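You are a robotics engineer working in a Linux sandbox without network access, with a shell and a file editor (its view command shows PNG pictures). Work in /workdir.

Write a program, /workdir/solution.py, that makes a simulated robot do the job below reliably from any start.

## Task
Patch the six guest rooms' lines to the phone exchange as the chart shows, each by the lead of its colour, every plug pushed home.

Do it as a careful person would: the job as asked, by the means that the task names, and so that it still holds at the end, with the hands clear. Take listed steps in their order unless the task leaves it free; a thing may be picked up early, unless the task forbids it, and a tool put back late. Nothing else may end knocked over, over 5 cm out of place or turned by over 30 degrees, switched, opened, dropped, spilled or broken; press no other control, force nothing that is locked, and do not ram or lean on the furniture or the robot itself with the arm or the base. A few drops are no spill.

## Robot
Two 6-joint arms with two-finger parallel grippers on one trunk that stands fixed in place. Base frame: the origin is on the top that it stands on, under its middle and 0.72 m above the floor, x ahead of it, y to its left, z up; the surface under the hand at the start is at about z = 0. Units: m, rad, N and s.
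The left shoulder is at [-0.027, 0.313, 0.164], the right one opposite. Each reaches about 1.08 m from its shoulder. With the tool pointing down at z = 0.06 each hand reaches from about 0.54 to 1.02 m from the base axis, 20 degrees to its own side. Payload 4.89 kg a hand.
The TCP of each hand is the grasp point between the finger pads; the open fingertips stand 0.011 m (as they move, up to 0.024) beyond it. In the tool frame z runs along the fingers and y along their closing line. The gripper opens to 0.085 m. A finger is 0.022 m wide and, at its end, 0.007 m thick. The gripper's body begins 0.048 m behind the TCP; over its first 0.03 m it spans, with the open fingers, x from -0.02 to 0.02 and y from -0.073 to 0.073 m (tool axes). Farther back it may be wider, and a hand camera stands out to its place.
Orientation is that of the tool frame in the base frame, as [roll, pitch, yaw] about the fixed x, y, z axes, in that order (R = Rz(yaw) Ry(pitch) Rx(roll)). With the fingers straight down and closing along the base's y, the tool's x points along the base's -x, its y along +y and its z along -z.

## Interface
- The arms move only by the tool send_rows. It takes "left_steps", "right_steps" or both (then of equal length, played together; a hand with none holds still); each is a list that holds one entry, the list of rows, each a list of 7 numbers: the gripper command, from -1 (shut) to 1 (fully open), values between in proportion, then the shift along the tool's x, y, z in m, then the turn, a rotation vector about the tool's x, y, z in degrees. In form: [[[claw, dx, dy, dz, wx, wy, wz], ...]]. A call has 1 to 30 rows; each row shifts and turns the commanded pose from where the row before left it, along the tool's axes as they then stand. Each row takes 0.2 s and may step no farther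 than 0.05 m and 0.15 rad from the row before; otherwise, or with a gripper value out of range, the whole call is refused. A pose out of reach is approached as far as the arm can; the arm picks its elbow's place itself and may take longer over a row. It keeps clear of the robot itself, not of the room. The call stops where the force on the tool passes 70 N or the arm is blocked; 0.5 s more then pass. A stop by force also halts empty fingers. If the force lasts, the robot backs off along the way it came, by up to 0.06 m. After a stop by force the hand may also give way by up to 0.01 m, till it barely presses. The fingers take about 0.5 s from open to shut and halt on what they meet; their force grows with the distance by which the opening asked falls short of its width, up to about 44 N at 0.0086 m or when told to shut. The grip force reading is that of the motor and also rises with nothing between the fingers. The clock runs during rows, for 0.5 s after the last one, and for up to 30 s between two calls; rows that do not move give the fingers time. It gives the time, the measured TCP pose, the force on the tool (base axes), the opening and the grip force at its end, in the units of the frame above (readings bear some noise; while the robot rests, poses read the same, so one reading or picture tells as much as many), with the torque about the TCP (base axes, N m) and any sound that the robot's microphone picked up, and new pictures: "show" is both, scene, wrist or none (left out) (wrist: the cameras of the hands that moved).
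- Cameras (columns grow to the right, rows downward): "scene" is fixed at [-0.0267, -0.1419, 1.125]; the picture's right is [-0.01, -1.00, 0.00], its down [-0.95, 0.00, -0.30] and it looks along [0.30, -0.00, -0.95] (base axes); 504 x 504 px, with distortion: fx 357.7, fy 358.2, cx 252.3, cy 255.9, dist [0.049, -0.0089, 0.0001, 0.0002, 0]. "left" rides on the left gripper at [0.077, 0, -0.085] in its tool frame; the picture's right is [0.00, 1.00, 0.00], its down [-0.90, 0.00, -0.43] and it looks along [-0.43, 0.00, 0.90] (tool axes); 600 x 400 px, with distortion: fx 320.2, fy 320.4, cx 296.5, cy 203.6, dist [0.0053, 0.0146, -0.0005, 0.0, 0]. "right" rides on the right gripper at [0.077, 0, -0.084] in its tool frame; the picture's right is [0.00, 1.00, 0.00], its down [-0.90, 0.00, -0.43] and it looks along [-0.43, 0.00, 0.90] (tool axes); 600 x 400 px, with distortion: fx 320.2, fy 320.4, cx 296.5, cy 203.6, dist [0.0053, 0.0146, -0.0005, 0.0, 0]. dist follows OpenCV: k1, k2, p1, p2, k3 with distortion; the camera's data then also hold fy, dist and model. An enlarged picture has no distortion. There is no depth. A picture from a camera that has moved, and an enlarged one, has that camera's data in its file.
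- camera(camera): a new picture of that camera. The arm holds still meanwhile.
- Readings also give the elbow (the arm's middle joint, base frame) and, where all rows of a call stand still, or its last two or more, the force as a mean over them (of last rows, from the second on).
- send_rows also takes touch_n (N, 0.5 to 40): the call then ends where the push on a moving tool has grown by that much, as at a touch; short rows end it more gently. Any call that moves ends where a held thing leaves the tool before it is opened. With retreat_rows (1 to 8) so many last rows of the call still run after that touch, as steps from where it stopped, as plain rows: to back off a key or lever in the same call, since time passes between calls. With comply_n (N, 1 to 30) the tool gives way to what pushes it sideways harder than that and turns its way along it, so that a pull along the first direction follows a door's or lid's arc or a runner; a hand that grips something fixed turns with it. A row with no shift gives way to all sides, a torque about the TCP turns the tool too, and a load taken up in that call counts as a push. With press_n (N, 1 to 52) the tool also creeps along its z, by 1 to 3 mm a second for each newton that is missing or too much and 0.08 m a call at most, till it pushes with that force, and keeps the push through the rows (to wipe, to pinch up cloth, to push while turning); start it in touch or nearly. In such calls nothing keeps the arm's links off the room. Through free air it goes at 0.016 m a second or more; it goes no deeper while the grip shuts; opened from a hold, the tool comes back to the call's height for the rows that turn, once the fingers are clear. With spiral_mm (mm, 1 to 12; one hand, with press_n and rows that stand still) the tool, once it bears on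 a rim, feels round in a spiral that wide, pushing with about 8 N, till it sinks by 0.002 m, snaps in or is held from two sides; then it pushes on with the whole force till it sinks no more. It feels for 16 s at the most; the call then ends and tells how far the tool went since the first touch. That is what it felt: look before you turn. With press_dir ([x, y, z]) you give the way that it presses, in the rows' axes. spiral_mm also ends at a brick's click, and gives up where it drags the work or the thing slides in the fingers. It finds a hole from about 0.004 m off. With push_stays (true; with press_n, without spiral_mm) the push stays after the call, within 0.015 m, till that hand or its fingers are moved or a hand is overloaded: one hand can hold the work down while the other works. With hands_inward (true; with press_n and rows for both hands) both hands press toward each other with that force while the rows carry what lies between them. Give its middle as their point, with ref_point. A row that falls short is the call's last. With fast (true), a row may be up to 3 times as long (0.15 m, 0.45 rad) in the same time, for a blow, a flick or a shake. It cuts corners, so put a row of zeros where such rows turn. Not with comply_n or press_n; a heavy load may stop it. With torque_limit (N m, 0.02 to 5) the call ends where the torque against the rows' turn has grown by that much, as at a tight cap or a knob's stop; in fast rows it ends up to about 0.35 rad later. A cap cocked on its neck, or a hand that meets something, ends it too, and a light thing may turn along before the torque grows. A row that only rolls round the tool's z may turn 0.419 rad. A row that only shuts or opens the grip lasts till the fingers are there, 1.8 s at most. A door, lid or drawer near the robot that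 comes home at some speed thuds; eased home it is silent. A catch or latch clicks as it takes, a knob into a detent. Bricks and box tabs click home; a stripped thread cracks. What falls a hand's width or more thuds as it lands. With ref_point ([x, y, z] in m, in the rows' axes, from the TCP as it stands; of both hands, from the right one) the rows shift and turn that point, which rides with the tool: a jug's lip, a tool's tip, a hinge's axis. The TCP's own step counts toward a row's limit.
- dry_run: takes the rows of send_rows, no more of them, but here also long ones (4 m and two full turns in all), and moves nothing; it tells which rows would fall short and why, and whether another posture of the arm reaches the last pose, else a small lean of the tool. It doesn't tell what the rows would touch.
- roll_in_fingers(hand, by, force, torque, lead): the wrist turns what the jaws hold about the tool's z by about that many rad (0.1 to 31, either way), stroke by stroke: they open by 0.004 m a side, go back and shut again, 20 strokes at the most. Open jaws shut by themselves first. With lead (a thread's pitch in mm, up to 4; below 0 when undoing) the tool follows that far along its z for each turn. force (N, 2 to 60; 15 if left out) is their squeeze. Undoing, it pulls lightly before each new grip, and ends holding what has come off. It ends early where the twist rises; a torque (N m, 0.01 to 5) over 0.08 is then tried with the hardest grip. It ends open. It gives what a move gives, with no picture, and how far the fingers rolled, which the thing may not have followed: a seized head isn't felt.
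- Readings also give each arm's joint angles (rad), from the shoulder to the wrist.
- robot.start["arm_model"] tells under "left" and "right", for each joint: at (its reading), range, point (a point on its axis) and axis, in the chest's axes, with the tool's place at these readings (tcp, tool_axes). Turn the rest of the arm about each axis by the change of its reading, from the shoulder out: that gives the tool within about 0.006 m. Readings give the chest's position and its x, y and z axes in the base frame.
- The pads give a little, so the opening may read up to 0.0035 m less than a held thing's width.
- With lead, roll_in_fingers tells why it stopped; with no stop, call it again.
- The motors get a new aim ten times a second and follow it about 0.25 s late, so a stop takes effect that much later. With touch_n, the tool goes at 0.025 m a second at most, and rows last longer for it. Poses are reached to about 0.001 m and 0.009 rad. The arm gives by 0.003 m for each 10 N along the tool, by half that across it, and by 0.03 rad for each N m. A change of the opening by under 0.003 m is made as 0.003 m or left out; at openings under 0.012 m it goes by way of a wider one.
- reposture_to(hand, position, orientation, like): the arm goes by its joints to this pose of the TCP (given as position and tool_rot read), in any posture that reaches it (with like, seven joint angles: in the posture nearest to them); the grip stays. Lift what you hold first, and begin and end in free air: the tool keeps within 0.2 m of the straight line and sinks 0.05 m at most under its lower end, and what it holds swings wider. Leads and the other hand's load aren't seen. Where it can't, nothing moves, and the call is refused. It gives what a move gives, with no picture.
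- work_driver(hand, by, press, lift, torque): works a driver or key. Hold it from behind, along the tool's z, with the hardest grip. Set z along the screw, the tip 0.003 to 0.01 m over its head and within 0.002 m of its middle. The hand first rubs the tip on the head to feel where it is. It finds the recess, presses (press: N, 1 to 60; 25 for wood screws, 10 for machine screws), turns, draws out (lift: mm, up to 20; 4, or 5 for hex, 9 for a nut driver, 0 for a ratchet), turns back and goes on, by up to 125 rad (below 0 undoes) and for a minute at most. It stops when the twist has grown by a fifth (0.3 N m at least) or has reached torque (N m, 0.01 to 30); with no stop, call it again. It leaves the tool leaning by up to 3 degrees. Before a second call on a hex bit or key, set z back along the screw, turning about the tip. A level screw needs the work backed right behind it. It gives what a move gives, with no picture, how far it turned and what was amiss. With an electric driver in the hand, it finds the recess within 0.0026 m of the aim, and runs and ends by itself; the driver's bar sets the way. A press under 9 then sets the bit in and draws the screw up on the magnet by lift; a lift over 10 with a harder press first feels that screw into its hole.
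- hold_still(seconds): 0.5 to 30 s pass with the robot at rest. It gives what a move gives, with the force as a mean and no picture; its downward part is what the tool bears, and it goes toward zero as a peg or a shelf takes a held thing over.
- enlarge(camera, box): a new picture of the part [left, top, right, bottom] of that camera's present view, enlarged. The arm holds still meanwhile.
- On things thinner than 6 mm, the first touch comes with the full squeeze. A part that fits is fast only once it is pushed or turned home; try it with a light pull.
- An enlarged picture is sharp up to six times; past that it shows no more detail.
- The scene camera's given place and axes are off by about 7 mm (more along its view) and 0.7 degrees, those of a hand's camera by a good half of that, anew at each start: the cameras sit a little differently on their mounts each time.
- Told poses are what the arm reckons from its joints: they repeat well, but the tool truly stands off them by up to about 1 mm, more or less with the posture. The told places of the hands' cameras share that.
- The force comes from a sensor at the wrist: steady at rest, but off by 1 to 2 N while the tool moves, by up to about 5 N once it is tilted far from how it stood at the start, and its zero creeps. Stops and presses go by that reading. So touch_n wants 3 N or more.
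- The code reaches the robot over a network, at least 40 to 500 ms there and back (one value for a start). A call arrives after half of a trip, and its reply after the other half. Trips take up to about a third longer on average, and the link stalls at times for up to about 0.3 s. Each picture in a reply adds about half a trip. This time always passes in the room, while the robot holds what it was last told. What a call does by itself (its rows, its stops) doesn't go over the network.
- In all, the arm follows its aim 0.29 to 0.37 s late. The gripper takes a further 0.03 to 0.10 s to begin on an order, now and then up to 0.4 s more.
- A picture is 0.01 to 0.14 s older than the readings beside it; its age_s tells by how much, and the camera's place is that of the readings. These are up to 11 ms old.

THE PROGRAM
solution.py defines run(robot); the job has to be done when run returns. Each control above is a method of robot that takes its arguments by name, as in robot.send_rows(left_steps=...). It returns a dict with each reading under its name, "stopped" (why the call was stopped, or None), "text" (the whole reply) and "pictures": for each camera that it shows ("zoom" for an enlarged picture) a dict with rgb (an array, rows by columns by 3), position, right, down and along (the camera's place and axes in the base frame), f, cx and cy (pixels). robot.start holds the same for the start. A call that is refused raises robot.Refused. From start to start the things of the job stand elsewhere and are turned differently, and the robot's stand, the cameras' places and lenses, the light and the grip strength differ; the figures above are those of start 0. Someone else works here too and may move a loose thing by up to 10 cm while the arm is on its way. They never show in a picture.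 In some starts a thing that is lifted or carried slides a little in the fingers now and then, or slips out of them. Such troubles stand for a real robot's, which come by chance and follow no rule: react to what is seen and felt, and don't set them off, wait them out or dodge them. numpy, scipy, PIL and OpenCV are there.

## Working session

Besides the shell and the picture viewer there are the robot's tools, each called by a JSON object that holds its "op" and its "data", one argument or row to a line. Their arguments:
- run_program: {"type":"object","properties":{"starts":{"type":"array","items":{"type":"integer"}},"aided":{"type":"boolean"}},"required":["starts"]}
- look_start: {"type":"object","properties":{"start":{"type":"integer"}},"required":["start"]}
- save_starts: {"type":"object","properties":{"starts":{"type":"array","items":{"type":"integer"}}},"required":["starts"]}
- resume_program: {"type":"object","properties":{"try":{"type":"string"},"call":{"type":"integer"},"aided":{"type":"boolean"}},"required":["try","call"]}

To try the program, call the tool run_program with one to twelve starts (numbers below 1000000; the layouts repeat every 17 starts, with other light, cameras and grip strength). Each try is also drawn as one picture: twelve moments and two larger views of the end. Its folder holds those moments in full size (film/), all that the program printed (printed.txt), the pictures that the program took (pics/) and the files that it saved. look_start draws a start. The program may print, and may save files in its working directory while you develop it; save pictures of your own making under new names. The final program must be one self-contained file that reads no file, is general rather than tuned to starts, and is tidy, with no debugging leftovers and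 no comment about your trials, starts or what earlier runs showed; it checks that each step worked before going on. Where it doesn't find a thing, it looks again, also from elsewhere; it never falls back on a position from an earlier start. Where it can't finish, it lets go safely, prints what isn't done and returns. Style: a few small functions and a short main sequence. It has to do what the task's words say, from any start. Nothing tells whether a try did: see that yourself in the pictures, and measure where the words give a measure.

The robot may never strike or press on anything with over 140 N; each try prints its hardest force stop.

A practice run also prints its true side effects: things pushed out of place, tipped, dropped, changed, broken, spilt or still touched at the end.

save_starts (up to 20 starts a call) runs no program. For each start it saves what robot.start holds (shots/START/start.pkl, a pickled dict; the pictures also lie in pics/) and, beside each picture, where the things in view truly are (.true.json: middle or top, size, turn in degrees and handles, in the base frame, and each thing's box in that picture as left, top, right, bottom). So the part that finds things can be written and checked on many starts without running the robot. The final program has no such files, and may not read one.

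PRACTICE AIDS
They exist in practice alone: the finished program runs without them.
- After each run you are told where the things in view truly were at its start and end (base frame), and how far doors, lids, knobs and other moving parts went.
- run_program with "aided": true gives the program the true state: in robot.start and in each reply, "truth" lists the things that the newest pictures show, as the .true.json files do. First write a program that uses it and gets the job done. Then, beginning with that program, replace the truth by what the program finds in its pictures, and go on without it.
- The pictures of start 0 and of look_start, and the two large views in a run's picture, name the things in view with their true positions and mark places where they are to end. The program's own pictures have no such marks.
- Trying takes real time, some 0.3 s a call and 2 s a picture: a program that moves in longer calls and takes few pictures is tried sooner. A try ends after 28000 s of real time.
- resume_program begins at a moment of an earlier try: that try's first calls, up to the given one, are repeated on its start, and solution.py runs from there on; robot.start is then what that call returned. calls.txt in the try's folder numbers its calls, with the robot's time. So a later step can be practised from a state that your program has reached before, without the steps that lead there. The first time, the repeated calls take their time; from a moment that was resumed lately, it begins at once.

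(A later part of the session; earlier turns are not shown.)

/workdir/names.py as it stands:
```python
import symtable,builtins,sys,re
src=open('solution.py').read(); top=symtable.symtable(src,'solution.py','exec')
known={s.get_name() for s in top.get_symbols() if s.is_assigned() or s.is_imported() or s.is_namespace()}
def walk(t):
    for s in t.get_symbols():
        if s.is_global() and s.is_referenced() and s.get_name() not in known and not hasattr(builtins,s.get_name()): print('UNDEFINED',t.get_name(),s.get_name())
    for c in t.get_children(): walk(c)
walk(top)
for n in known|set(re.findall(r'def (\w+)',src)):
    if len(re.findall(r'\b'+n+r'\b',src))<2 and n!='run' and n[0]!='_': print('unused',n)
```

View /workdir/v/b.png

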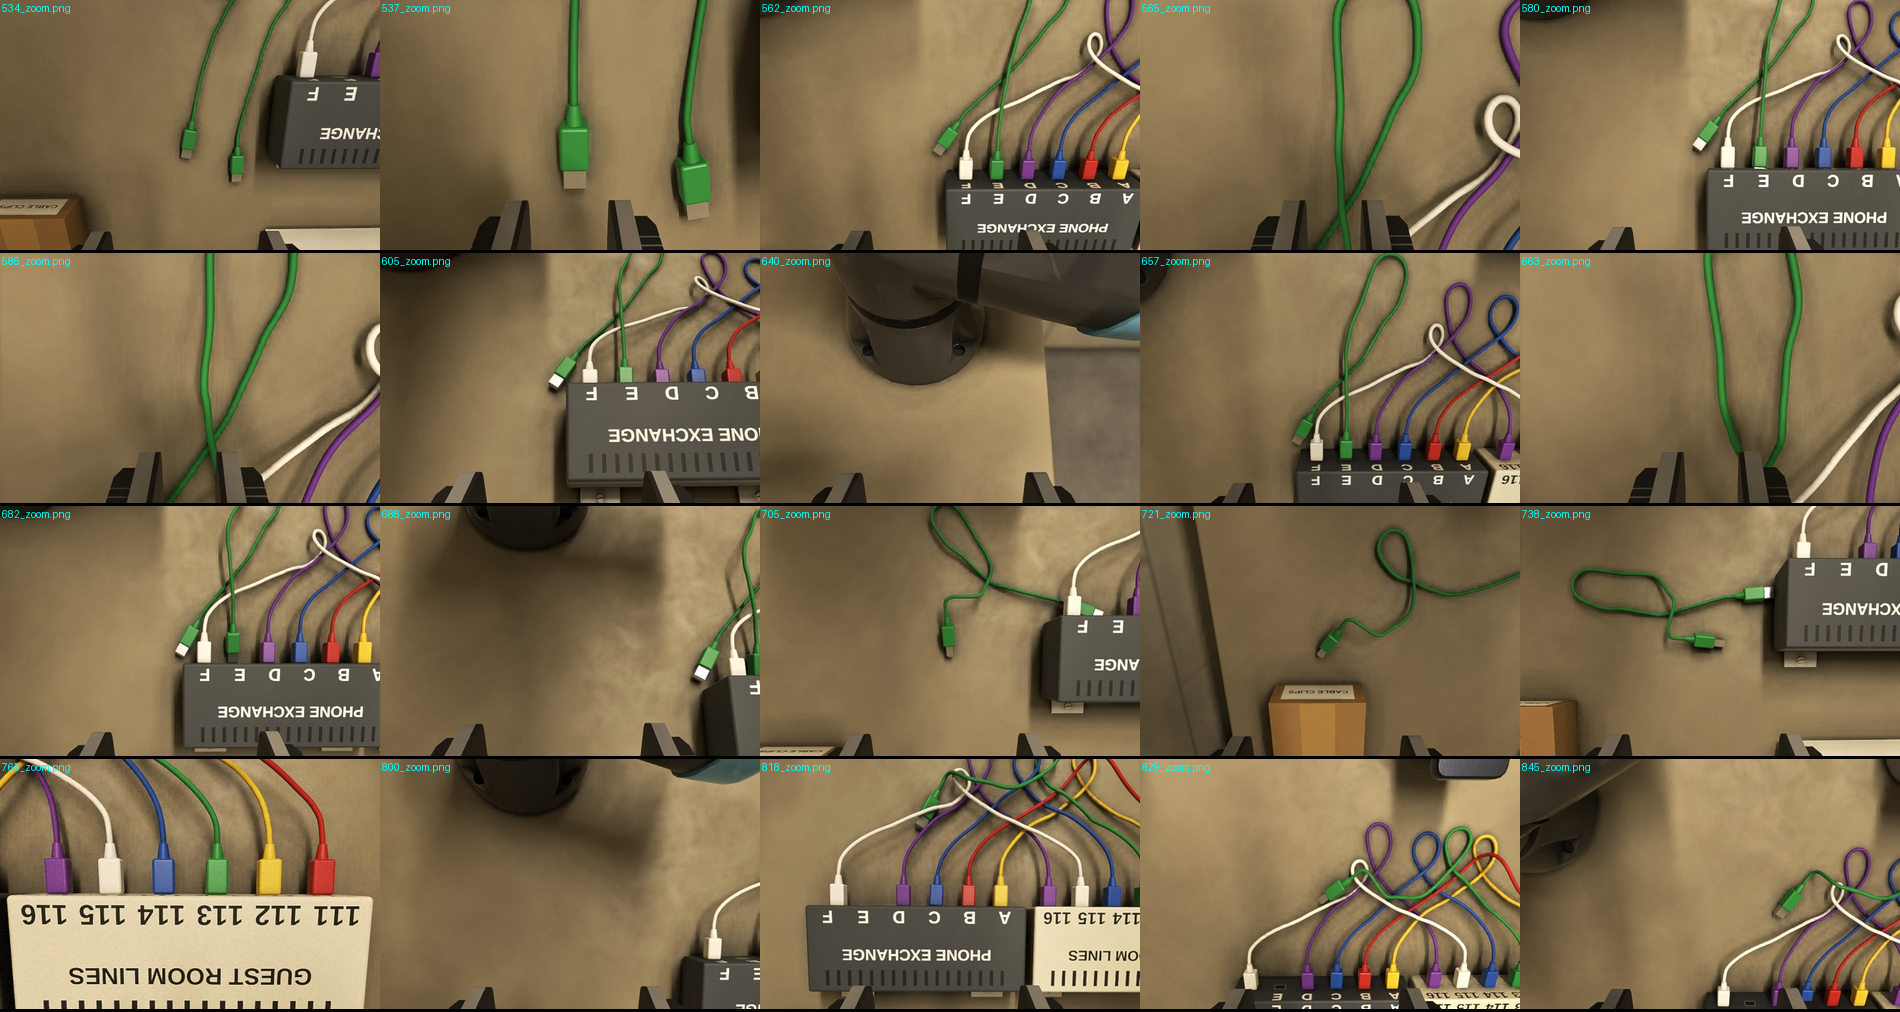

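View /workdir/v/a.png

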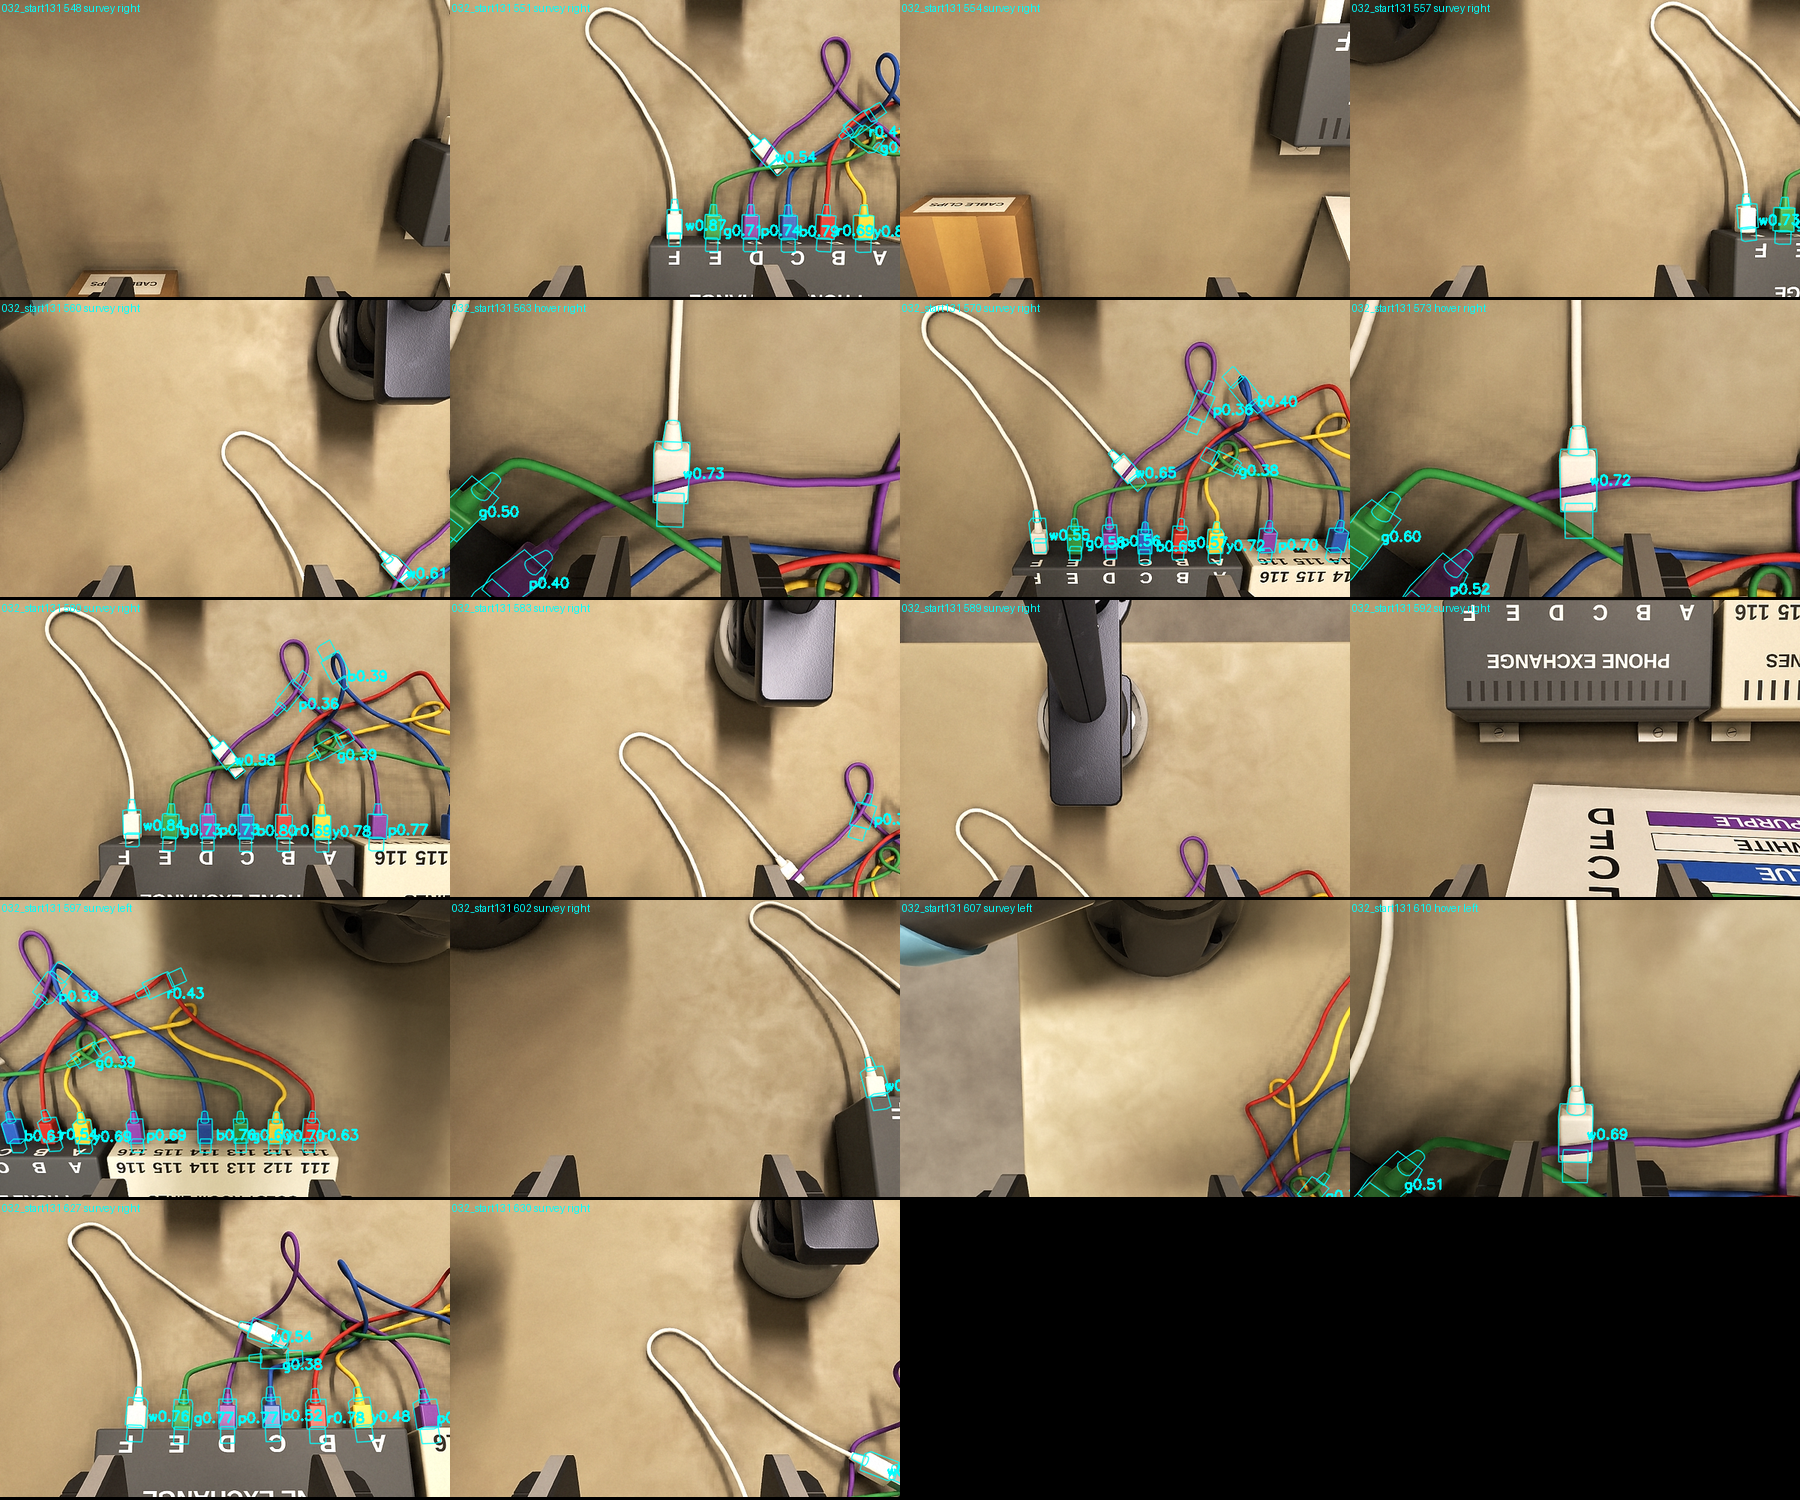

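```bash
cd /workdir && ls && wc -l src/*.py solution.py && cmp solution.py final_v13.py && cat fin.sh mk.sh
```

```text
cal.pkl
chart.pkl
dev0.py
devlib.py
e1.py
e2.py
e3.py
e4.py
e5.py
e6.py
e7.py
ed.py
endpics.py
fin.sh
final_v12.py
final_v13.py
held.pkl
ins.sh
lg.py
lg.sh
mk.sh
mont.py
names.py
o0.txt
o1.txt
pics
rs.py
runs
sh.py
shots
solution.py
src
src_v1
src_v10
src_v11
src_v12
src_v13
src_v2
src_v3
src_v4
src_v5
src_v6
src_v7
src_v8
src_v9
st.py
start0
sv.py
t1.py
t10.py
t11.py
t12.py
t13.py
t14.py
t15.py
t16.py
t17.py
t18.py
t19.py
t2.py
t20.py
t21.py
t22.py
t23.py
t24.py
t25.py
t26.py
t27.py
t28.py
t29.py
t3.py
t30.py
t31.py
t32.py
t33.py
t34.py
t4.py
t5.py
t6.py
t7.py
t8.py
t9.py
v
   104 src/a_base.py
   163 src/b_arm.py
    89 src/c_boxes.py
    43 src/collect.py
    73 src/d_chart.py
    44 src/dev_log.py
   199 src/e_leads.py
    41 src/e_leadz_held.py
   364 src/f_desk.py
   615 src/g_work.py
    23 src/reach.py
  1612 solution.py
  3370 total
cd /workdir; cat src/[a-z]_*.py | grep -v '# DEV$' > solution.py; python3 names.py
cd /workdir; cat src/[a-z]_*.py src/dev_log.py $1 > solution.py; python3 names.py
```

```bash
cd /workdir && cat src/g_work.py
```

```text
# ---------------------------------------------------------------- choosing how to take a lead

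HOVER = shift(z=0.08)
CORD_GAP = 18 * MM
ANY_GRIPS = [pose(pitch=lean) @ pose(yaw=yaw) for yaw in (0, 180) for lean in (0, 12, -12, 25, -25, 38, -38)]
SEARCH_SPOTS = [(x, y, 0) for x in (-0.28, -0.08, 0.12, 0.3) for y in (-0.6, -0.37, -0.12, 0.12, 0.37, 0.6)]


@dataclass
class Grasp:
    """A hand's frame around a plug or its cord.

    `grip` is that frame as seen from the plug, and `jack` the one to which it can go straight.
    """
    cost: float
    arm: Arm
    plug: Plug
    frame: np.ndarray
    grip: np.ndarray
    gap: float
    jack: Jack = None
    by_cord: bool = False


def has_room(desk, arm, frame, gap, from_idle_arm=-0.01):
    """Whether the open hand fits there, clear of the furniture, the cartons, the seated plugs and the idle arm."""
    points = apply(frame, hand_outline(gap))
    low = points[points[:, 2] < 0.066]
    in_carton = [desk.overview.label_at(low * [1, 1, 0] + [0, 0, z]) == CARTON for z in (0.012, 0.05)]
    return (arm.radius(frame) > 0.225 and not np.all(in_carton, axis=0).any()
            and clearance(low, desk.seated.values()) > 0 and desk.room(arm, frame, gap) > 2.5 * MM
            and clearance(points, desk.idle_links[arm]) > from_idle_arm)


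def clutter(plug, frame, gap):
    """How much of other leads lies between the open fingers, and of any lead under their tips."""
    ys = np.linspace(-1, 1, 30) * (gap / 2 + 9 * MM)
    labels = plug.sight.label_at(apply(frame, grid(np.arange(-13, 14, 2) * MM, ys, [0])[:, :, 0]))
    return np.mean((labels <= WHITE) & ((labels != plug.colour) | (np.abs(ys) > gap / 2)))


def awkwardness(desk, arm, plug, frame, gap, shyness):
    """What speaks against putting the open hand there; infinite if it does not fit. `shyness` weighs clutter."""
    points = apply(frame, hand_outline(gap))
    plugs = [*desk.seated.values(), *(other.solid for other in plug.sight.plugs if other.is_clear)]
    to_plugs = clearance(points[points[:, 2] < 0.045], plugs)
    if to_plugs < 0 or not has_room(desk, arm, frame, gap):
        return np.inf
    lean = np.degrees(np.arccos(min(1, frame[2, 2])))
    return (lean / 30 + max(0, 5 - to_plugs / MM) / 12 + shyness * clutter(plug, frame, gap)
            + 0.3 * (arm not in desk.working) + desk.tries_near(frame, 0.012))


def off_table(frame, gap):
    """The shift along z that keeps the open fingers just above the table."""
    return shift(z=max(0, 0.9 * MM - apply(frame, hand_outline(gap))[:, 2].min()))


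def plug_grasps(desk, plug, jacks):
    """The ways to take a plug by its body; those in which it can go straight to the first jack cost least."""
    hands = [(arm, grip, jack, 1.5 * rank) for rank, jack in enumerate(jacks) for arm, grip in desk.hands[jack]]
    hands += itertools.product(desk.arms, ANY_GRIPS, [None], [2.5])
    postures = [(WIDE_GAP, 0), *((NARROW_GAP, roll) for roll in (0, 10, -10, 20, -20))]
    for (arm, grip, jack, cost), (gap, roll) in itertools.product(hands, postures):
        tilted = plug.frame @ pose(roll=roll)
        raised = off_table(tilted @ grip, gap) @ grip
        if raised[2, 3] < 5 * MM and not (jack and abs(roll) > 10):
            frame = tilted @ raised
            turn = arm.place_for(frame)[3] - arm.place_for(jack.frame(arm) @ grip)[3] if jack else 0
            cost += 9 * bool(jack and desk.no_direct)  # DEV
            cost += (awkwardness(desk, arm, plug, frame, gap, 3) + abs(roll) / 10 + 0.8 * (grip[1, 1] < 0)
                     + 2 * (abs(turn) > 200) + 4 * max(0, 0.8 - plug.score))
            yield Grasp(cost, arm, plug, frame, raised, gap, jack)


def cord_grasps(desk, plug):
    """The ways to take a lead by its cord, the nearer to the plug the better."""
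    bits = list(plug.sight.find_cord(plug.colour)) + [plug.frame @ shift(-26 * MM, 0, -PLUG_LEVEL)] * plug.is_clear
    bits.sort(key=lambda bit: apart(bit, plug.frame))
    for bit in bits[:18] + bits[18:54:2]:
        length = apart(bit, plug.frame)
        if any(np.linalg.norm(seat - bit[:3, 3]) < min(0.17, 0.06 + length / 2) for seat in desk.seats(plug.colour)):
            continue
        bit = bit @ pose(yaw=180 * ((inv(bit) @ plug.frame)[0, 3] < 0))
        bit = min((bit @ shift(y=aside * MM) for aside in (0, 2, -2, 4, -4)),
                  key=lambda frame: clutter(plug, frame @ shift(z=2 * MM), CORD_GAP))
        for arm, grip in itertools.product(desk.arms, ANY_GRIPS):
            frame = off_table(bit @ grip, CORD_GAP) @ bit @ grip
            cost = 3.5 + awkwardness(desk, arm, plug, frame, CORD_GAP, 20) + 0.8 * (grip[1, 1] < 0) + 15 * length
            yield Grasp(cost, arm, plug, frame, shift(-min(length, 0.06)) @ grip, CORD_GAP, by_cord=True)


def grasps(desk, plugs, jacks):
    """All the ways to take these plugs; of a lead's two, the one nearer to the boxes goes first."""
    for plug in plugs:
        for grasp in itertools.chain(plug_grasps(desk, plug, jacks) if plug.is_clear else [], cord_grasps(desk, plug)):
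            grasp.cost += 12 * abs(desk.local(plug.frame[:3, 3])[1])
            if np.isfinite(grasp.cost):
                yield grasp


def choose(desk, options):
    """The cheapest grasp that its arm reaches, with the route to the place above it."""
    refused = []
    for grasp in sorted(options, key=lambda grasp: grasp.cost):
        arm, place = grasp.arm, grasp.arm.place_for(grasp.frame)
        near = [other.frame for other in refused
                if other.arm is arm and other.by_cord == grasp.by_cord and apart(grasp.frame, other.frame) < 0.04]
        if (len(near) > (10 if grasp.by_cord else 20)
                or any(np.allclose(grasp.frame, frame, atol=0.01) for frame in near)):
            continue
        desk.use(arm)
        arm.gap = grasp.gap
        places = desk.route(arm, place_of(grasp.frame @ HOVER, place[3]), then=[place])
        if places is not None:
            return grasp, places
        refused.append(grasp)
    raise Trouble("no hand fits around the lead")


def search(desk, colour):
    """Looks for a lead: where it was last seen, at what may be its plug or cord, and ever farther off."""
    last = desk.last_seen.get(colour, desk.middle[:3, 3])
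    hints = [(last, 1), *((spot, 0) for spot in apply(desk.middle, SEARCH_SPOTS))]
    hints += [(seat - (0.07, 0, 0), 0.15) for seat in desk.seats(colour)]
    visited = []
    while hints:
        hints.sort(key=lambda hint: hint[1] - np.linalg.norm(hint[0] - last))
        spot, _ = hints.pop()
        if (desk.local(spot)[0] > DESK_BEHIND - 0.08 or clearance(spot + (0, 0, 0.07), desk.solids) < 0
                or any(np.linalg.norm(spot - other) < 0.1 for other in visited)):
            continue
        visited.append(spot)
        if sight := desk.survey(spot):
            cord = list(sight.find_cord(colour))
            hints += [(plug.frame[:3, 3], 0.3) for plug in sight.plugs if plug.colour == colour and plug.score > 0.4]
            hints += [(bit[:3, 3], 0.1) for bit in cord if not sight.view.shows(bit[:3, 3], margin=40)]
            yield sight, cord


def loose_plugs(desk, colour):
    """A lead's loose plugs or, if none shows clearly, the best guess at its loose end."""
    guesses, start = [], [*desk.seats(colour), desk.middle[:3, 3]][0]
    for looks, (sight, cord) in enumerate(search(desk, colour)):
        plugs = [plug for plug in sight.plugs if plug.colour == colour and plug.in_view]
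        if any(plug.is_clear and desk.tries_near(plug.frame, 0.015) < 6 for plug in plugs):
            return [plug for plug in plugs if plug.is_clear]
        guesses += plugs + [Plug(colour, bit, min(0.3, np.linalg.norm(bit[:3, 3] - start) / 3), sight) for bit in cord]
        if looks >= 6 and len(guesses) > 10:
            return [max(guesses, key=lambda guess: guess.score - 0.07 * desk.tries_near(guess.frame, 0.03))]
    raise Trouble("the lead was not found")


def look_closer(desk, grasp):
    """The plug as it shows from above the grasp; the earlier guess if it does not show clearly."""
    arm, aimed = grasp.arm, grasp.plug
    around = apply(pose(grasp.frame[:3, 3], yaw_of(grasp.frame)), block([-0.055, 0.055], [-0.085, 0.085], [0]))
    arm.robot.tag = 'hover'  # DEV
    sight = desk.see(arm, arm.look(around))
    near = [plug for plug in sight.plugs if plug.colour == aimed.colour and apart(plug.frame, aimed.frame) < 0.015]
    shown = [aimed, *(plug for plug in sight.plugs if plug.is_clear)]
    sight.plugs += [plug for plug in desk.overview.plugs
                    if all(apart(plug.frame, other.frame) > 0.012 for other in shown)]
    if not (near or grasp.by_cord):
        raise Trouble("the plug is no longer there")
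    guess = Plug(aimed.colour, aimed.frame, aimed.score * bool(near), sight)
    return [plug for plug in near if plug.is_clear] or [guess]


def hover_over(desk, plugs, jacks):
    """Bring a hand above the handiest plug, looking again until the grasp is settled."""
    grasp, places = choose(desk, grasps(desk, plugs, jacks))
    for _ in range(3):
        if not grasp.arm.go_or_return(*places):
            break
        before, (grasp, places) = grasp, choose(desk, grasps(desk, look_closer(desk, grasp), jacks))
        if (grasp.arm is before.arm and apart(grasp.frame, before.frame) < 0.03
                and np.allclose(grasp.frame, before.frame, atol=0.25)):
            break
    print('  grasp', grasp.arm.side, 'cord' if grasp.by_cord else 'direct' if grasp.jack else 'relay', 'score %.2f' % grasp.plug.score, (desk.local(grasp.frame[:3, 3]) * 1e3).round(), place_of(grasp.frame)[3:].round(), grasp.gap, grasp.arm.robot.error(grasp.plug))  # DEV
    desk.tried.append(grasp.frame)
    if not grasp.arm.go_or_return(*places[-1:] if apart(grasp.arm.frame, frame_of(places[-1])) < 0.02 else places):
        raise Trouble("the hand did not get above the lead")
    return grasp


# ---------------------------------------------------------------- taking, carrying and laying down

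ON_ITS_SIDE, FLAT, ASKEW = 14.45 * MM, 15.7 * MM, 21.5 * MM
LIFTED_CORD, FREE_CORD = 0.15, 0.35
GENTLE = 8

# Shapes to give a lead whose plug lies tipped: how far it is drawn from a seated end, or spread from a loose one.
LEAD_SHAPES = [(0.385, 0.13), (0.22, 0.2), (0.41, 0.08), (0.3, 0.25), (0.17, 0.16)]


def holds(grasp):
    least, most = (1 * MM, 9 * MM) if grasp.by_cord else (12.5 * MM, ASKEW)
    return least < grasp.arm.read("finger_gap") < most


def holds_flat(arm):
    return ON_ITS_SIDE < arm.read("finger_gap") < FLAT


def lower(arm, place):
    """Go down to a place, slowly at the end; tells whether nothing was in the way."""
    start = place + (arm.aim - place) * min(1, 0.018 / np.linalg.norm((arm.aim - place)[:3]))
    arrived = arm.go(*np.linspace(start, place, 9), step=5 * MM, touch_n=GENTLE)
    return arrived or apart(arm.frame, frame_of(place)) < 4 * MM


def rise(arm):
    """Draw the hand back along its fingers, and up to the height at which it carries."""
    hand = frame_of(arm.aim)
    way = np.clip((CARRY_LEVEL - hand[2, 3]) / hand[2, 2], 0.01, 0.09 if hand[2, 2] > 0.7 else 0.015)
    back = place_of(hand @ shift(z=way), arm.aim[3])
    return arm.go(back, at_level(back, max(back[2], CARRY_LEVEL)), step=5 * MM, touch_n=GENTLE)


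def let_go(arm, least_gap=CORD_GAP):
    arm.set_gap(np.clip(arm.read("finger_gap") + 6 * MM, least_gap, FULL_GAP))
    any(rise(arm) for _ in range(2))


def lift(arm):
    """Lift a lead; one that lies under a patched cord is first drawn out from beneath it."""
    low = arm.aim + [0, 0, 3 * MM, 0, 0, 0]
    if rise(arm):
        return True
    arm.go(low, step=3 * MM)
    outs = [low + [x, y, 0, 0, 0, 0] for x, y in ((-0.05, 0), (-0.03, 0.04), (-0.03, -0.04))]
    out = next((out for out in outs if arm.can_reach(out)), None)
    return out is not None and arm.go_or_return(out, step=3 * MM, touch_n=GENTLE) and rise(arm)


def take(grasp):
    """Go down, shut the fingers and lift."""
    arm = grasp.arm
    if not lower(arm, place_of(grasp.frame, arm.aim[3])):
        rise(arm)
        raise Trouble("something is in the way of the fingers")
    arm.set_gap(0)
    print('  took', arm.read("finger_gap"), arm.read("gripper_force"))  # DEV
    if not (holds(grasp) and lift(arm) and holds(grasp)):
        raise Trouble("the lead did not come up in the fingers")


def carry(desk, grasp, goal, then):
    """Carry the lead to the goal, stopping if it catches; False if there is no way there."""
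    arm = grasp.arm
    places = desk.route(arm, goal, then)
    if places is None:
        return False
    way = np.array(arm.path(places, 0.02, 90))[:, :3]
    if desk.over_boxes(way, 0.02).any():
        desk.draped.add(grasp.plug.colour)
    if arm.go(*places, step=0.02, touch_n=GENTLE) and holds(grasp):
        return True
    if holds(grasp):
        arm.go_back(touch_n=GENTLE)
    desk.last_seen[grasp.plug.colour] = arm.frame[:3, 3]
    desk.tried += [frame_of(place) @ inv(grasp.grip) for place in then]
    raise Trouble("the lead caught or slipped on the way")


def tow(desk, grasp):
    """Draw a lead along the whole front of the boxes, so that its loose end comes to lie in the open."""
    side = np.sign(desk.local(grasp.frame[:3, 3])[1])
    ends = [desk.middle @ shift(lane, -side * y) @ grasp.grip for y in (0.26, 0.21) for lane in LANES]
    any(carry(desk, grasp, at_level(grasp.arm.place_for(end), CARRY_LEVEL), []) for end in ends)
    print('  tow', (desk.local(grasp.arm.aim[:3]) * 1e3).round())  # DEV


def taut(place, seat, length):
    """The place raised until it lies so far from a seated plug."""
    return at_level(place, seat[2] + np.sqrt(max(0.01, length ** 2 - np.sum((place[:2] - seat[:2]) ** 2))))


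def lift_over(desk, grasp, goal):
    """Raise a half-patched lead that lies over or between the boxes, and let it down in front of the goal."""
    arm, start, colour = grasp.arm, grasp.arm.aim, grasp.plug.colour
    ways = (-0.16, 0.36), (-0.11, 0.36), (-0.11, 0.3), (-0.07, 0.3)
    for seat, (lane, length) in itertools.product(desk.seats(colour), ways):
        behind = apply(desk.middle, (min(desk.local(start[:3])[0], BOX_DEPTH), desk.local(seat)[1], 0))
        low = desk.in_lane(goal, lane, CARRY_LEVEL)
        arc = [taut(place, seat, length) for place in (np.array([*behind, *start[3:]]), low)]
        places = round_base(arm, [start, *arc, low])
        if desk.is_free(arm, places) and arm.can_reach(*places):
            print('  draw', lane, length, arc[1][2].round(2))  # DEV
            if arm.go_or_return(*places, step=0.02, touch_n=GENTLE):
                desk.draped.discard(colour)
            return
    print('  NO draw' * len(desk.seats(colour)))  # DEV


def unhandiness(desk, spot, jacks):
    """How hard it would be to take a plug from this spot straight to one of the jacks, from 0 to 5."""
    frames = [(arm, spot @ grip) for jack in jacks for arm, grip in desk.hands[jack]]
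    costs = [np.clip(60 * max(0.275 - arm.radius(frame), arm.radius(frame) - 0.88), 0, 5) for arm, frame in frames]
    for cost, (arm, frame) in sorted(zip(costs, frames), key=lambda item: item[0]):
        if (desk.room(arm, frame, WIDE_GAP) > 0.012 and desk.room(arm, frame @ HOVER @ HOVER, WIDE_GAP) > 0.01
                and has_room(desk, arm, frame, WIDE_GAP, from_idle_arm=0.025)):
            return cost
    return 5


def cord_needed(desk, seat, point):
    """The length of the way from a seated plug to a point, round the corner of the boxes."""
    x, y, _ = desk.local(point)
    corner = apply(desk.middle, (min(x, -0.05), np.clip(y, -BOX_SPACING, BOX_SPACING), 0))
    return np.linalg.norm((seat - corner)[:2]) + np.linalg.norm((point - corner)[:2])


def strain(desk, plug, lying, spot, shape):
    """How ill a spot suits the lead's other end. `shape`, if any, is the span and spread to give the lead."""
    span, spread = shape or (FREE_CORD, 0.06)
    cost = 0
    for seat in desk.seats(plug.colour):
        slack = span - cord_needed(desk, seat, spot[:3, 3])
        cost += 70 * abs(slack) if shape else 40 * max(0, -slack)
    for twin in other_plugs(desk, plug):
        if twin.colour == plug.colour:
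            beside, moved = apply(inv(lying), [twin.frame[:3, 3], spot[:3, 3]])[:, 1]
            cost += 30 * max(0, spread - (beside - moved) * np.sign(beside))
    return cost


def other_plugs(desk, plug):
    return [other for other in desk.overview.plugs if other.is_clear and apart(other.frame, plug.frame) > 0.012]


def free_spots(desk, grasp, jacks, shape):
    """Costs and frames of the spots in the open to which a plug could be moved.

    A cord that is pushed back or bent aside arches up and tips its plug over. So the spots fan out
    from a point on the cord, and those that draw it a little straighter cost least.
    """
    plug, lying = grasp.plug, grasp.frame @ inv(grasp.grip)
    lying = pose((*lying[:2, 3], PLUG_LEVEL), yaw_of(lying))
    solids = [*desk.solids, *CAMERA_POLE, *(other.solid for other in other_plugs(desk, plug))]
    for pull, swing in itertools.product(np.arange(-0.16, 0.25, 0.02), np.arange(-96, 97, 8)):
        pivot = lying @ pose((min(pull, 0) - LIFTED_CORD, 0, 0), swing)
        spot = pivot @ pose((max(pull, 0) + LIFTED_CORD, 0, 0), swing / 4)
        around = apply(spot, block(np.arange(-35, 36, 5), np.arange(-24, 25, 3), [0]) * MM)
        room, tail = clearance(around, solids), apply(spot, block([-0.12, -0.09, -0.06], [0], [0]))
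        if (room < 0.01 or desk.over_boxes(around).any() or clearance(tail, desk.solids) < 0
                or min(np.linalg.norm(spot[:2, 3] - arm.base) for arm in desk.arms) < 0.14):
            continue
        labels = desk.overview.label_at(around)
        cost = 25 * np.mean(labels < BARE) - 21 * np.mean(labels == plug.colour) + 1.5 * np.mean(labels == HIDDEN)
        cost += 25 * max(0, 0.02 - pull) + 4 * max(0, pull) + (swing / 50) ** 2 + strain(desk, plug, lying, spot, shape)
        cost += 30 * max(0, 0.04 - room) + 8 * max(0, desk.local(spot[:3, 3])[0] - 0.17)
        yield cost + unhandiness(desk, spot, jacks) + 0.5 * desk.tries_near(spot, 0.03), spot


def ways_to_lay(desk, grasp, spots, gap):
    """The spot and the hand's place for each way to lay a plug down, the best first."""
    options = [(cost + abs(roll) / 30, roll, spot) for cost, spot in spots for roll in (0, 20, -20)]
    arm, offered = grasp.arm, []
    for _, roll, spot in sorted(options, key=lambda option: option[0]):
        frame = spot @ pose(roll=roll) @ grasp.grip
        frame = shift(z=1 * MM) @ off_table(frame, gap) @ frame
        place, spine = arm.place_for(frame), apply(frame, np.linspace((0, 0, 0), WRIST, 5))
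        if (arm.radius(frame) > 0.24 and abs(place[3] - arm.place_for(grasp.frame)[3]) < 200
                and cdist(spine[:, :2], [(0, 0), *(each.base for each in desk.arms)]).min() > 0.14
                and not any(roll == other_roll and apart(spot, other) < 0.03 for other, other_roll in offered)
                and all(has_room(desk, arm, frame @ shift(z=back), gap) for back in (0, 0.015))):
            offered.append((spot, roll))
            arm.roll = f'{_:.1f} {roll}'  # DEV
            yield spot, place


def lay_down(desk, grasp, jacks, shapes):
    """Lay the plug where it can be taken anew; if its cord had tipped it, give the lead the next shape."""
    arm, gap = grasp.arm, CORD_GAP if grasp.by_cord else WIDE_GAP
    tipped = bool(grasp.jack) or not (grasp.by_cord or holds_flat(arm))
    spots = free_spots(desk, grasp, jacks, next(shapes) if tipped else None)
    for spot, place in itertools.islice(ways_to_lay(desk, grasp, spots, gap), 25):
        if carry(desk, grasp, at_level(place, CARRY_LEVEL), [place]):
            print('  lay', arm.roll, (desk.local(spot[:3, 3]) * 1e3).round(), round(yaw_of(spot)), 'TIPPED' * tipped)  # DEV
            lower(arm, place)
            peek(grasp, spot)  # DEV
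            let_go(arm, gap)
            desk.straighten(arm)
            desk.last_seen[grasp.plug.colour] = spot[:3, 3]
            return
    raise Trouble("no free spot is in reach")


def hoist(desk, grasp):
    """Raise a cord that is held far from its plug until the plug trails near; tells whether that was done."""
    arm, start, length = grasp.arm, grasp.arm.aim, apart(grasp.frame, grasp.plug.frame)
    high = at_level(start, min(1.3 * length, 0.33))
    for seat in desk.seats(grasp.plug.colour):
        way = high[:3] - seat
        high[:3] = seat + way * np.linalg.norm(grasp.frame[:3, 3] - seat) / np.linalg.norm(way)
    places = round_base(arm, [start, high, start])
    if length < 0.12 or not (desk.is_free(arm, places) and arm.can_reach(*places)):
        return False
    print('  hoist', round(length, 2), (desk.local(high[:3]) * 1e3).round())  # DEV
    arm.go_or_return(*places, step=0.02, touch_n=GENTLE)
    desk.last_seen[grasp.plug.colour] = (grasp.frame[:3, 3] + grasp.plug.frame[:3, 3]) / 2
    set_down(desk)
    return True


def set_down(desk):
    """Lower whatever a hand still holds until it rests, and let go."""
    for arm in desk.arms:
        if arm.gap == 0:
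            if arm.read("finger_gap") > 1 * MM and arm.aim[2] > 0.02:
                lower(arm, at_level(arm.aim, 0.012))
            let_go(arm)
            desk.straighten(arm)


# ---------------------------------------------------------------- plugging in

def aimed_grip(desk, grasp, jack):
    """Look how the plug really sits in the fingers; the grip by which to aim it, or None."""
    arm = grasp.arm
    expected = arm.frame @ inv(grasp.grip)
    arm.robot.tag = 'held'  # DEV
    score, x, z, pitch = fit_held_plug(arm.look(apply(expected, [(-0.034, 0, 0), (0.04, 0, 0)])), expected)
    arm.robot.note(grip=grasp.grip, colour=grasp.plug.colour)  # DEV
    print(f'  held {score:.2f} x {x / MM:.1f} z {z / MM:.1f} pitch {pitch:.1f} gap', arm.read("finger_gap"), arm.robot.error(Plug(grasp.plug.colour, expected, 0, None)))  # DEV
    nose = shift(NOSE_TIP - 3 * MM)
    for slant in np.clip([0, pitch / 2, pitch], -6, 6) if score > -0.3 else []:
        grip = nose @ pose(pitch=slant) @ inv(nose) @ inv(pose((x, 0, z), pitch=pitch)) @ grasp.grip
        if (grip[2, 2] > 0.955 and desk.room(arm, jack.frame(arm) @ grip, FLAT) > 0.5 * MM
                and arm.can_reach(*jack.approach(arm, grip))):
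            return grip
    return None


def push(arm, jack, grip, depth):
    """Aim the nose so deep into the jack; how deep it got and how hard it is pushed."""
    arm.move(place_of(jack.frame(arm, depth) @ grip, arm.aim[3]), step=2 * MM)
    reached = (inv(jack.frame(arm, 0)) @ arm.frame @ inv(grip))[0, 3]
    print(f'    push {depth / MM:.1f} -> {reached / MM:.1f}', arm.read("ft_force"), arm.heard)  # DEV
    return reached, -arm.read("ft_force") @ jack.frame(arm)[:3, 0]


def push_home(arm, jack, grip):
    """Push harder and harder until the plug snaps in, then ease off."""
    arm.heard = ""
    for depth in (20 * MM, 24 * MM, 28 * MM):
        reached, _ = push(arm, jack, grip, depth)
        if "snap" in arm.heard or reached < 4 * MM:
            break
    push(arm, jack, grip, reached)
    return "snap" in arm.heard


def insert(arm, jack, grip):
    """Feel for the jack's mouth, and push the plug home where its nose goes in freely."""
    for y, z in np.array([(0, 0), (0, -1.7), (0, 1.7), (1.5, 0), (-1.5, 0), (0, -3.4), (0, 3.4)]) * MM:
        aimed = shift(0, y, z) @ grip
        _, idle = push(arm, jack, aimed, -3 * MM)
        if arm.read("finger_gap") < 12.5 * MM:
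            break
        _, force = push(arm, jack, aimed, 6 * MM)
        if force - idle < 12 and push_home(arm, jack, aimed):
            print(f'  in at {y / MM:.1f} {z / MM:.1f}')  # DEV
            return True
        push(arm, jack, aimed, -3 * MM)
    print('  NOT IN')  # DEV
    return False


def plug_in(desk, grasp):
    """Take the held plug to its jack and push it home; tells whether this grasp allowed that."""
    arm, jack = grasp.arm, grasp.jack
    above, front = jack.approach(arm, grasp.grip)
    if holds_flat(arm) and grasp.plug.colour in desk.draped:
        lift_over(desk, grasp, above)
    if not (holds_flat(arm) and carry(desk, grasp, above, [front])):
        return False
    grip = aimed_grip(desk, grasp, jack)
    if grip is None:
        return False
    above, front = jack.approach(arm, grip)
    if arm.go(above) and lower(arm, front) and insert(arm, jack, grip):
        let_go(arm)
        return True
    rise(arm)
    return False


def connect(desk, colour, jacks):
    """Put a loose plug of this colour into one of the jacks, laying it down and taking it anew as needed."""
    desk.tried, shapes = [], itertools.cycle(LEAD_SHAPES)
    for _ in range(12):
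        if desk.arms[0].robot.moves > CAP: break  # DEV
        plugs = []
        try:
            print(f'{COLOURS[colour]} -> {jacks[0]}  call {desk.arms[0].robot.n} t {desk.arms[0].robot.state["time"]}')  # DEV
            plugs = loose_plugs(desk, colour)
            desk.overview = plugs[0].sight
            grasp = hover_over(desk, plugs, jacks)
            take(grasp)
            if grasp.jack in jacks[1:]:
                tow(desk, grasp)
            if grasp.jack and plug_in(desk, grasp):
                seat = grasp.jack.frame(grasp.arm)[:3, 3]
                trail = grasp.plug.frame[:3, 3] - seat
                desk.last_seen[colour] = seat + trail * min(1, 0.22 / np.linalg.norm(trail)) - [0.03, 0, 0]
                desk.seat(grasp.jack)
                print('  OTHER JACK' * (grasp.jack != jacks[0]))  # DEV
                return True
            if not hoist(desk, grasp):
                lay_down(desk, grasp, jacks, shapes)
        except Trouble as trouble:
            print(f"Trying the {COLOURS[colour]} lead again: {trouble}.")
            desk.tried += [plug.frame for plug in plugs]
            set_down(desk)
    return False


def patch(desk, colour):
    """Connect a lead's two ends, by preference first at the box on whose side it lies."""
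    side = desk.local(desk.last_seen.get(colour, desk.middle[:3, 3]))[1]
    jacks = [jack for jack in ALL_JACKS[::1 if side > 0 else -1] if desk.wanted[jack] == colour and desk.hands[jack]]
    while (empty := [jack for jack in jacks if jack not in desk.seated]) and connect(desk, colour, empty):
        pass


# ---------------------------------------------------------------- checking and finishing

def press_again(desk, jack, depth):
    """Take hold of a plug that sits only so deep in its jack, and push it home."""
    for arm, grip in desk.hands[jack]:
        desk.use(arm)
        arm.gap = NARROW_GAP
        above, around = jack.approach(arm, grip, depth)
        if desk.travel(arm, above, [around]):
            if lower(arm, around):
                arm.set_gap(0)
                push_home(arm, jack, grip)
                arm.set_gap(NARROW_GAP)
            rise(arm)
            return


def inspect(desk):
    """Look at the jacks from straight above; how deep the plug sits in each that has its colour."""
    depths = {}
    for box in (GUESTS, EXCHANGE):
        sight = desk.survey(apply(desk.arms[0].boxes[box], (-2 * MM, 0, 0)), 0.095, 0.3, STRAIGHT_DOWN)
        arm = next(iter(desk.working))
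        for jack in [jack for jack in ALL_JACKS if jack.box == box]:
            seat = jack.frame(arm)
            if sight and sight.view.shows(apply(seat, [*BODY, *BOOT])).all():
                plug = sight.fit_plug(desk.wanted[jack], seat[:3, 3], [yaw_of(seat)])
                x, y, _ = (inv(seat) @ plug.frame)[:3, 3]
                print('inspect', jack, COLOURS[plug.colour], round(plug.score, 2), round(x / MM, 1), round(y / MM, 1))  # DEV
                if plug.score > (0.15 if jack in desk.seated else 0.65) and abs(y) < 5 * MM:
                    depths[jack] = HOME + x
            elif jack in desk.seated:
                depths[jack] = HOME
    return depths


def check_jacks(desk):
    """Push in any plug that stands out, and note which jacks are served."""
    depths = inspect(desk)
    doubtful = [jack for jack in depths if depths[jack] < HOME - 2 * MM or jack not in desk.seated]
    for jack in doubtful:
        print('PRESS AGAIN', jack, depths[jack])  # DEV
        press_again(desk, jack, min(depths[jack], HOME))
    if doubtful:
        depths = inspect(desk)
    desk.seated.clear()
    desk.standing_out = [jack for jack in depths if depths[jack] < HOME - 3.5 * MM]
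    for jack in depths:
        desk.seat(jack)


def open_jacks(desk):
    return [jack for jack in ALL_JACKS if jack not in desk.seated or jack in desk.standing_out]


def finish(desk):
    """Let go of everything, take the hands away and say what is not done."""
    set_down(desk)
    for arm in list(desk.working):
        with contextlib.suppress(Trouble):
            desk.park(arm)
    for jack in open_jacks(desk):
        print(f"Not done: no plug is home in {jack}.")


def run(robot):
    robot = Tap(robot)  # DEV
    desk = Desk(robot)
    robot.desk = desk  # DEV
    try:
        get_to_know(desk)
        order = order_leads(desk)
        for _ in range(3):
            for colour in order:
                patch(desk, colour)
            check_jacks(desk)
            if robot.moves > CAP: break  # DEV
            if not open_jacks(desk):
                break
        desk.survey(apply(desk.middle, (-0.06, 0, 0)), 0.17)  # DEV
    except (Trouble, robot.Refused) as trouble:
        print(f"Giving up: {trouble}.")
    finally:
        finish(desk)
    print('LEFT', [str(j) for j in ALL_JACKS if j not in desk.seated], robot.n, robot.state['time'])  # DEV
```

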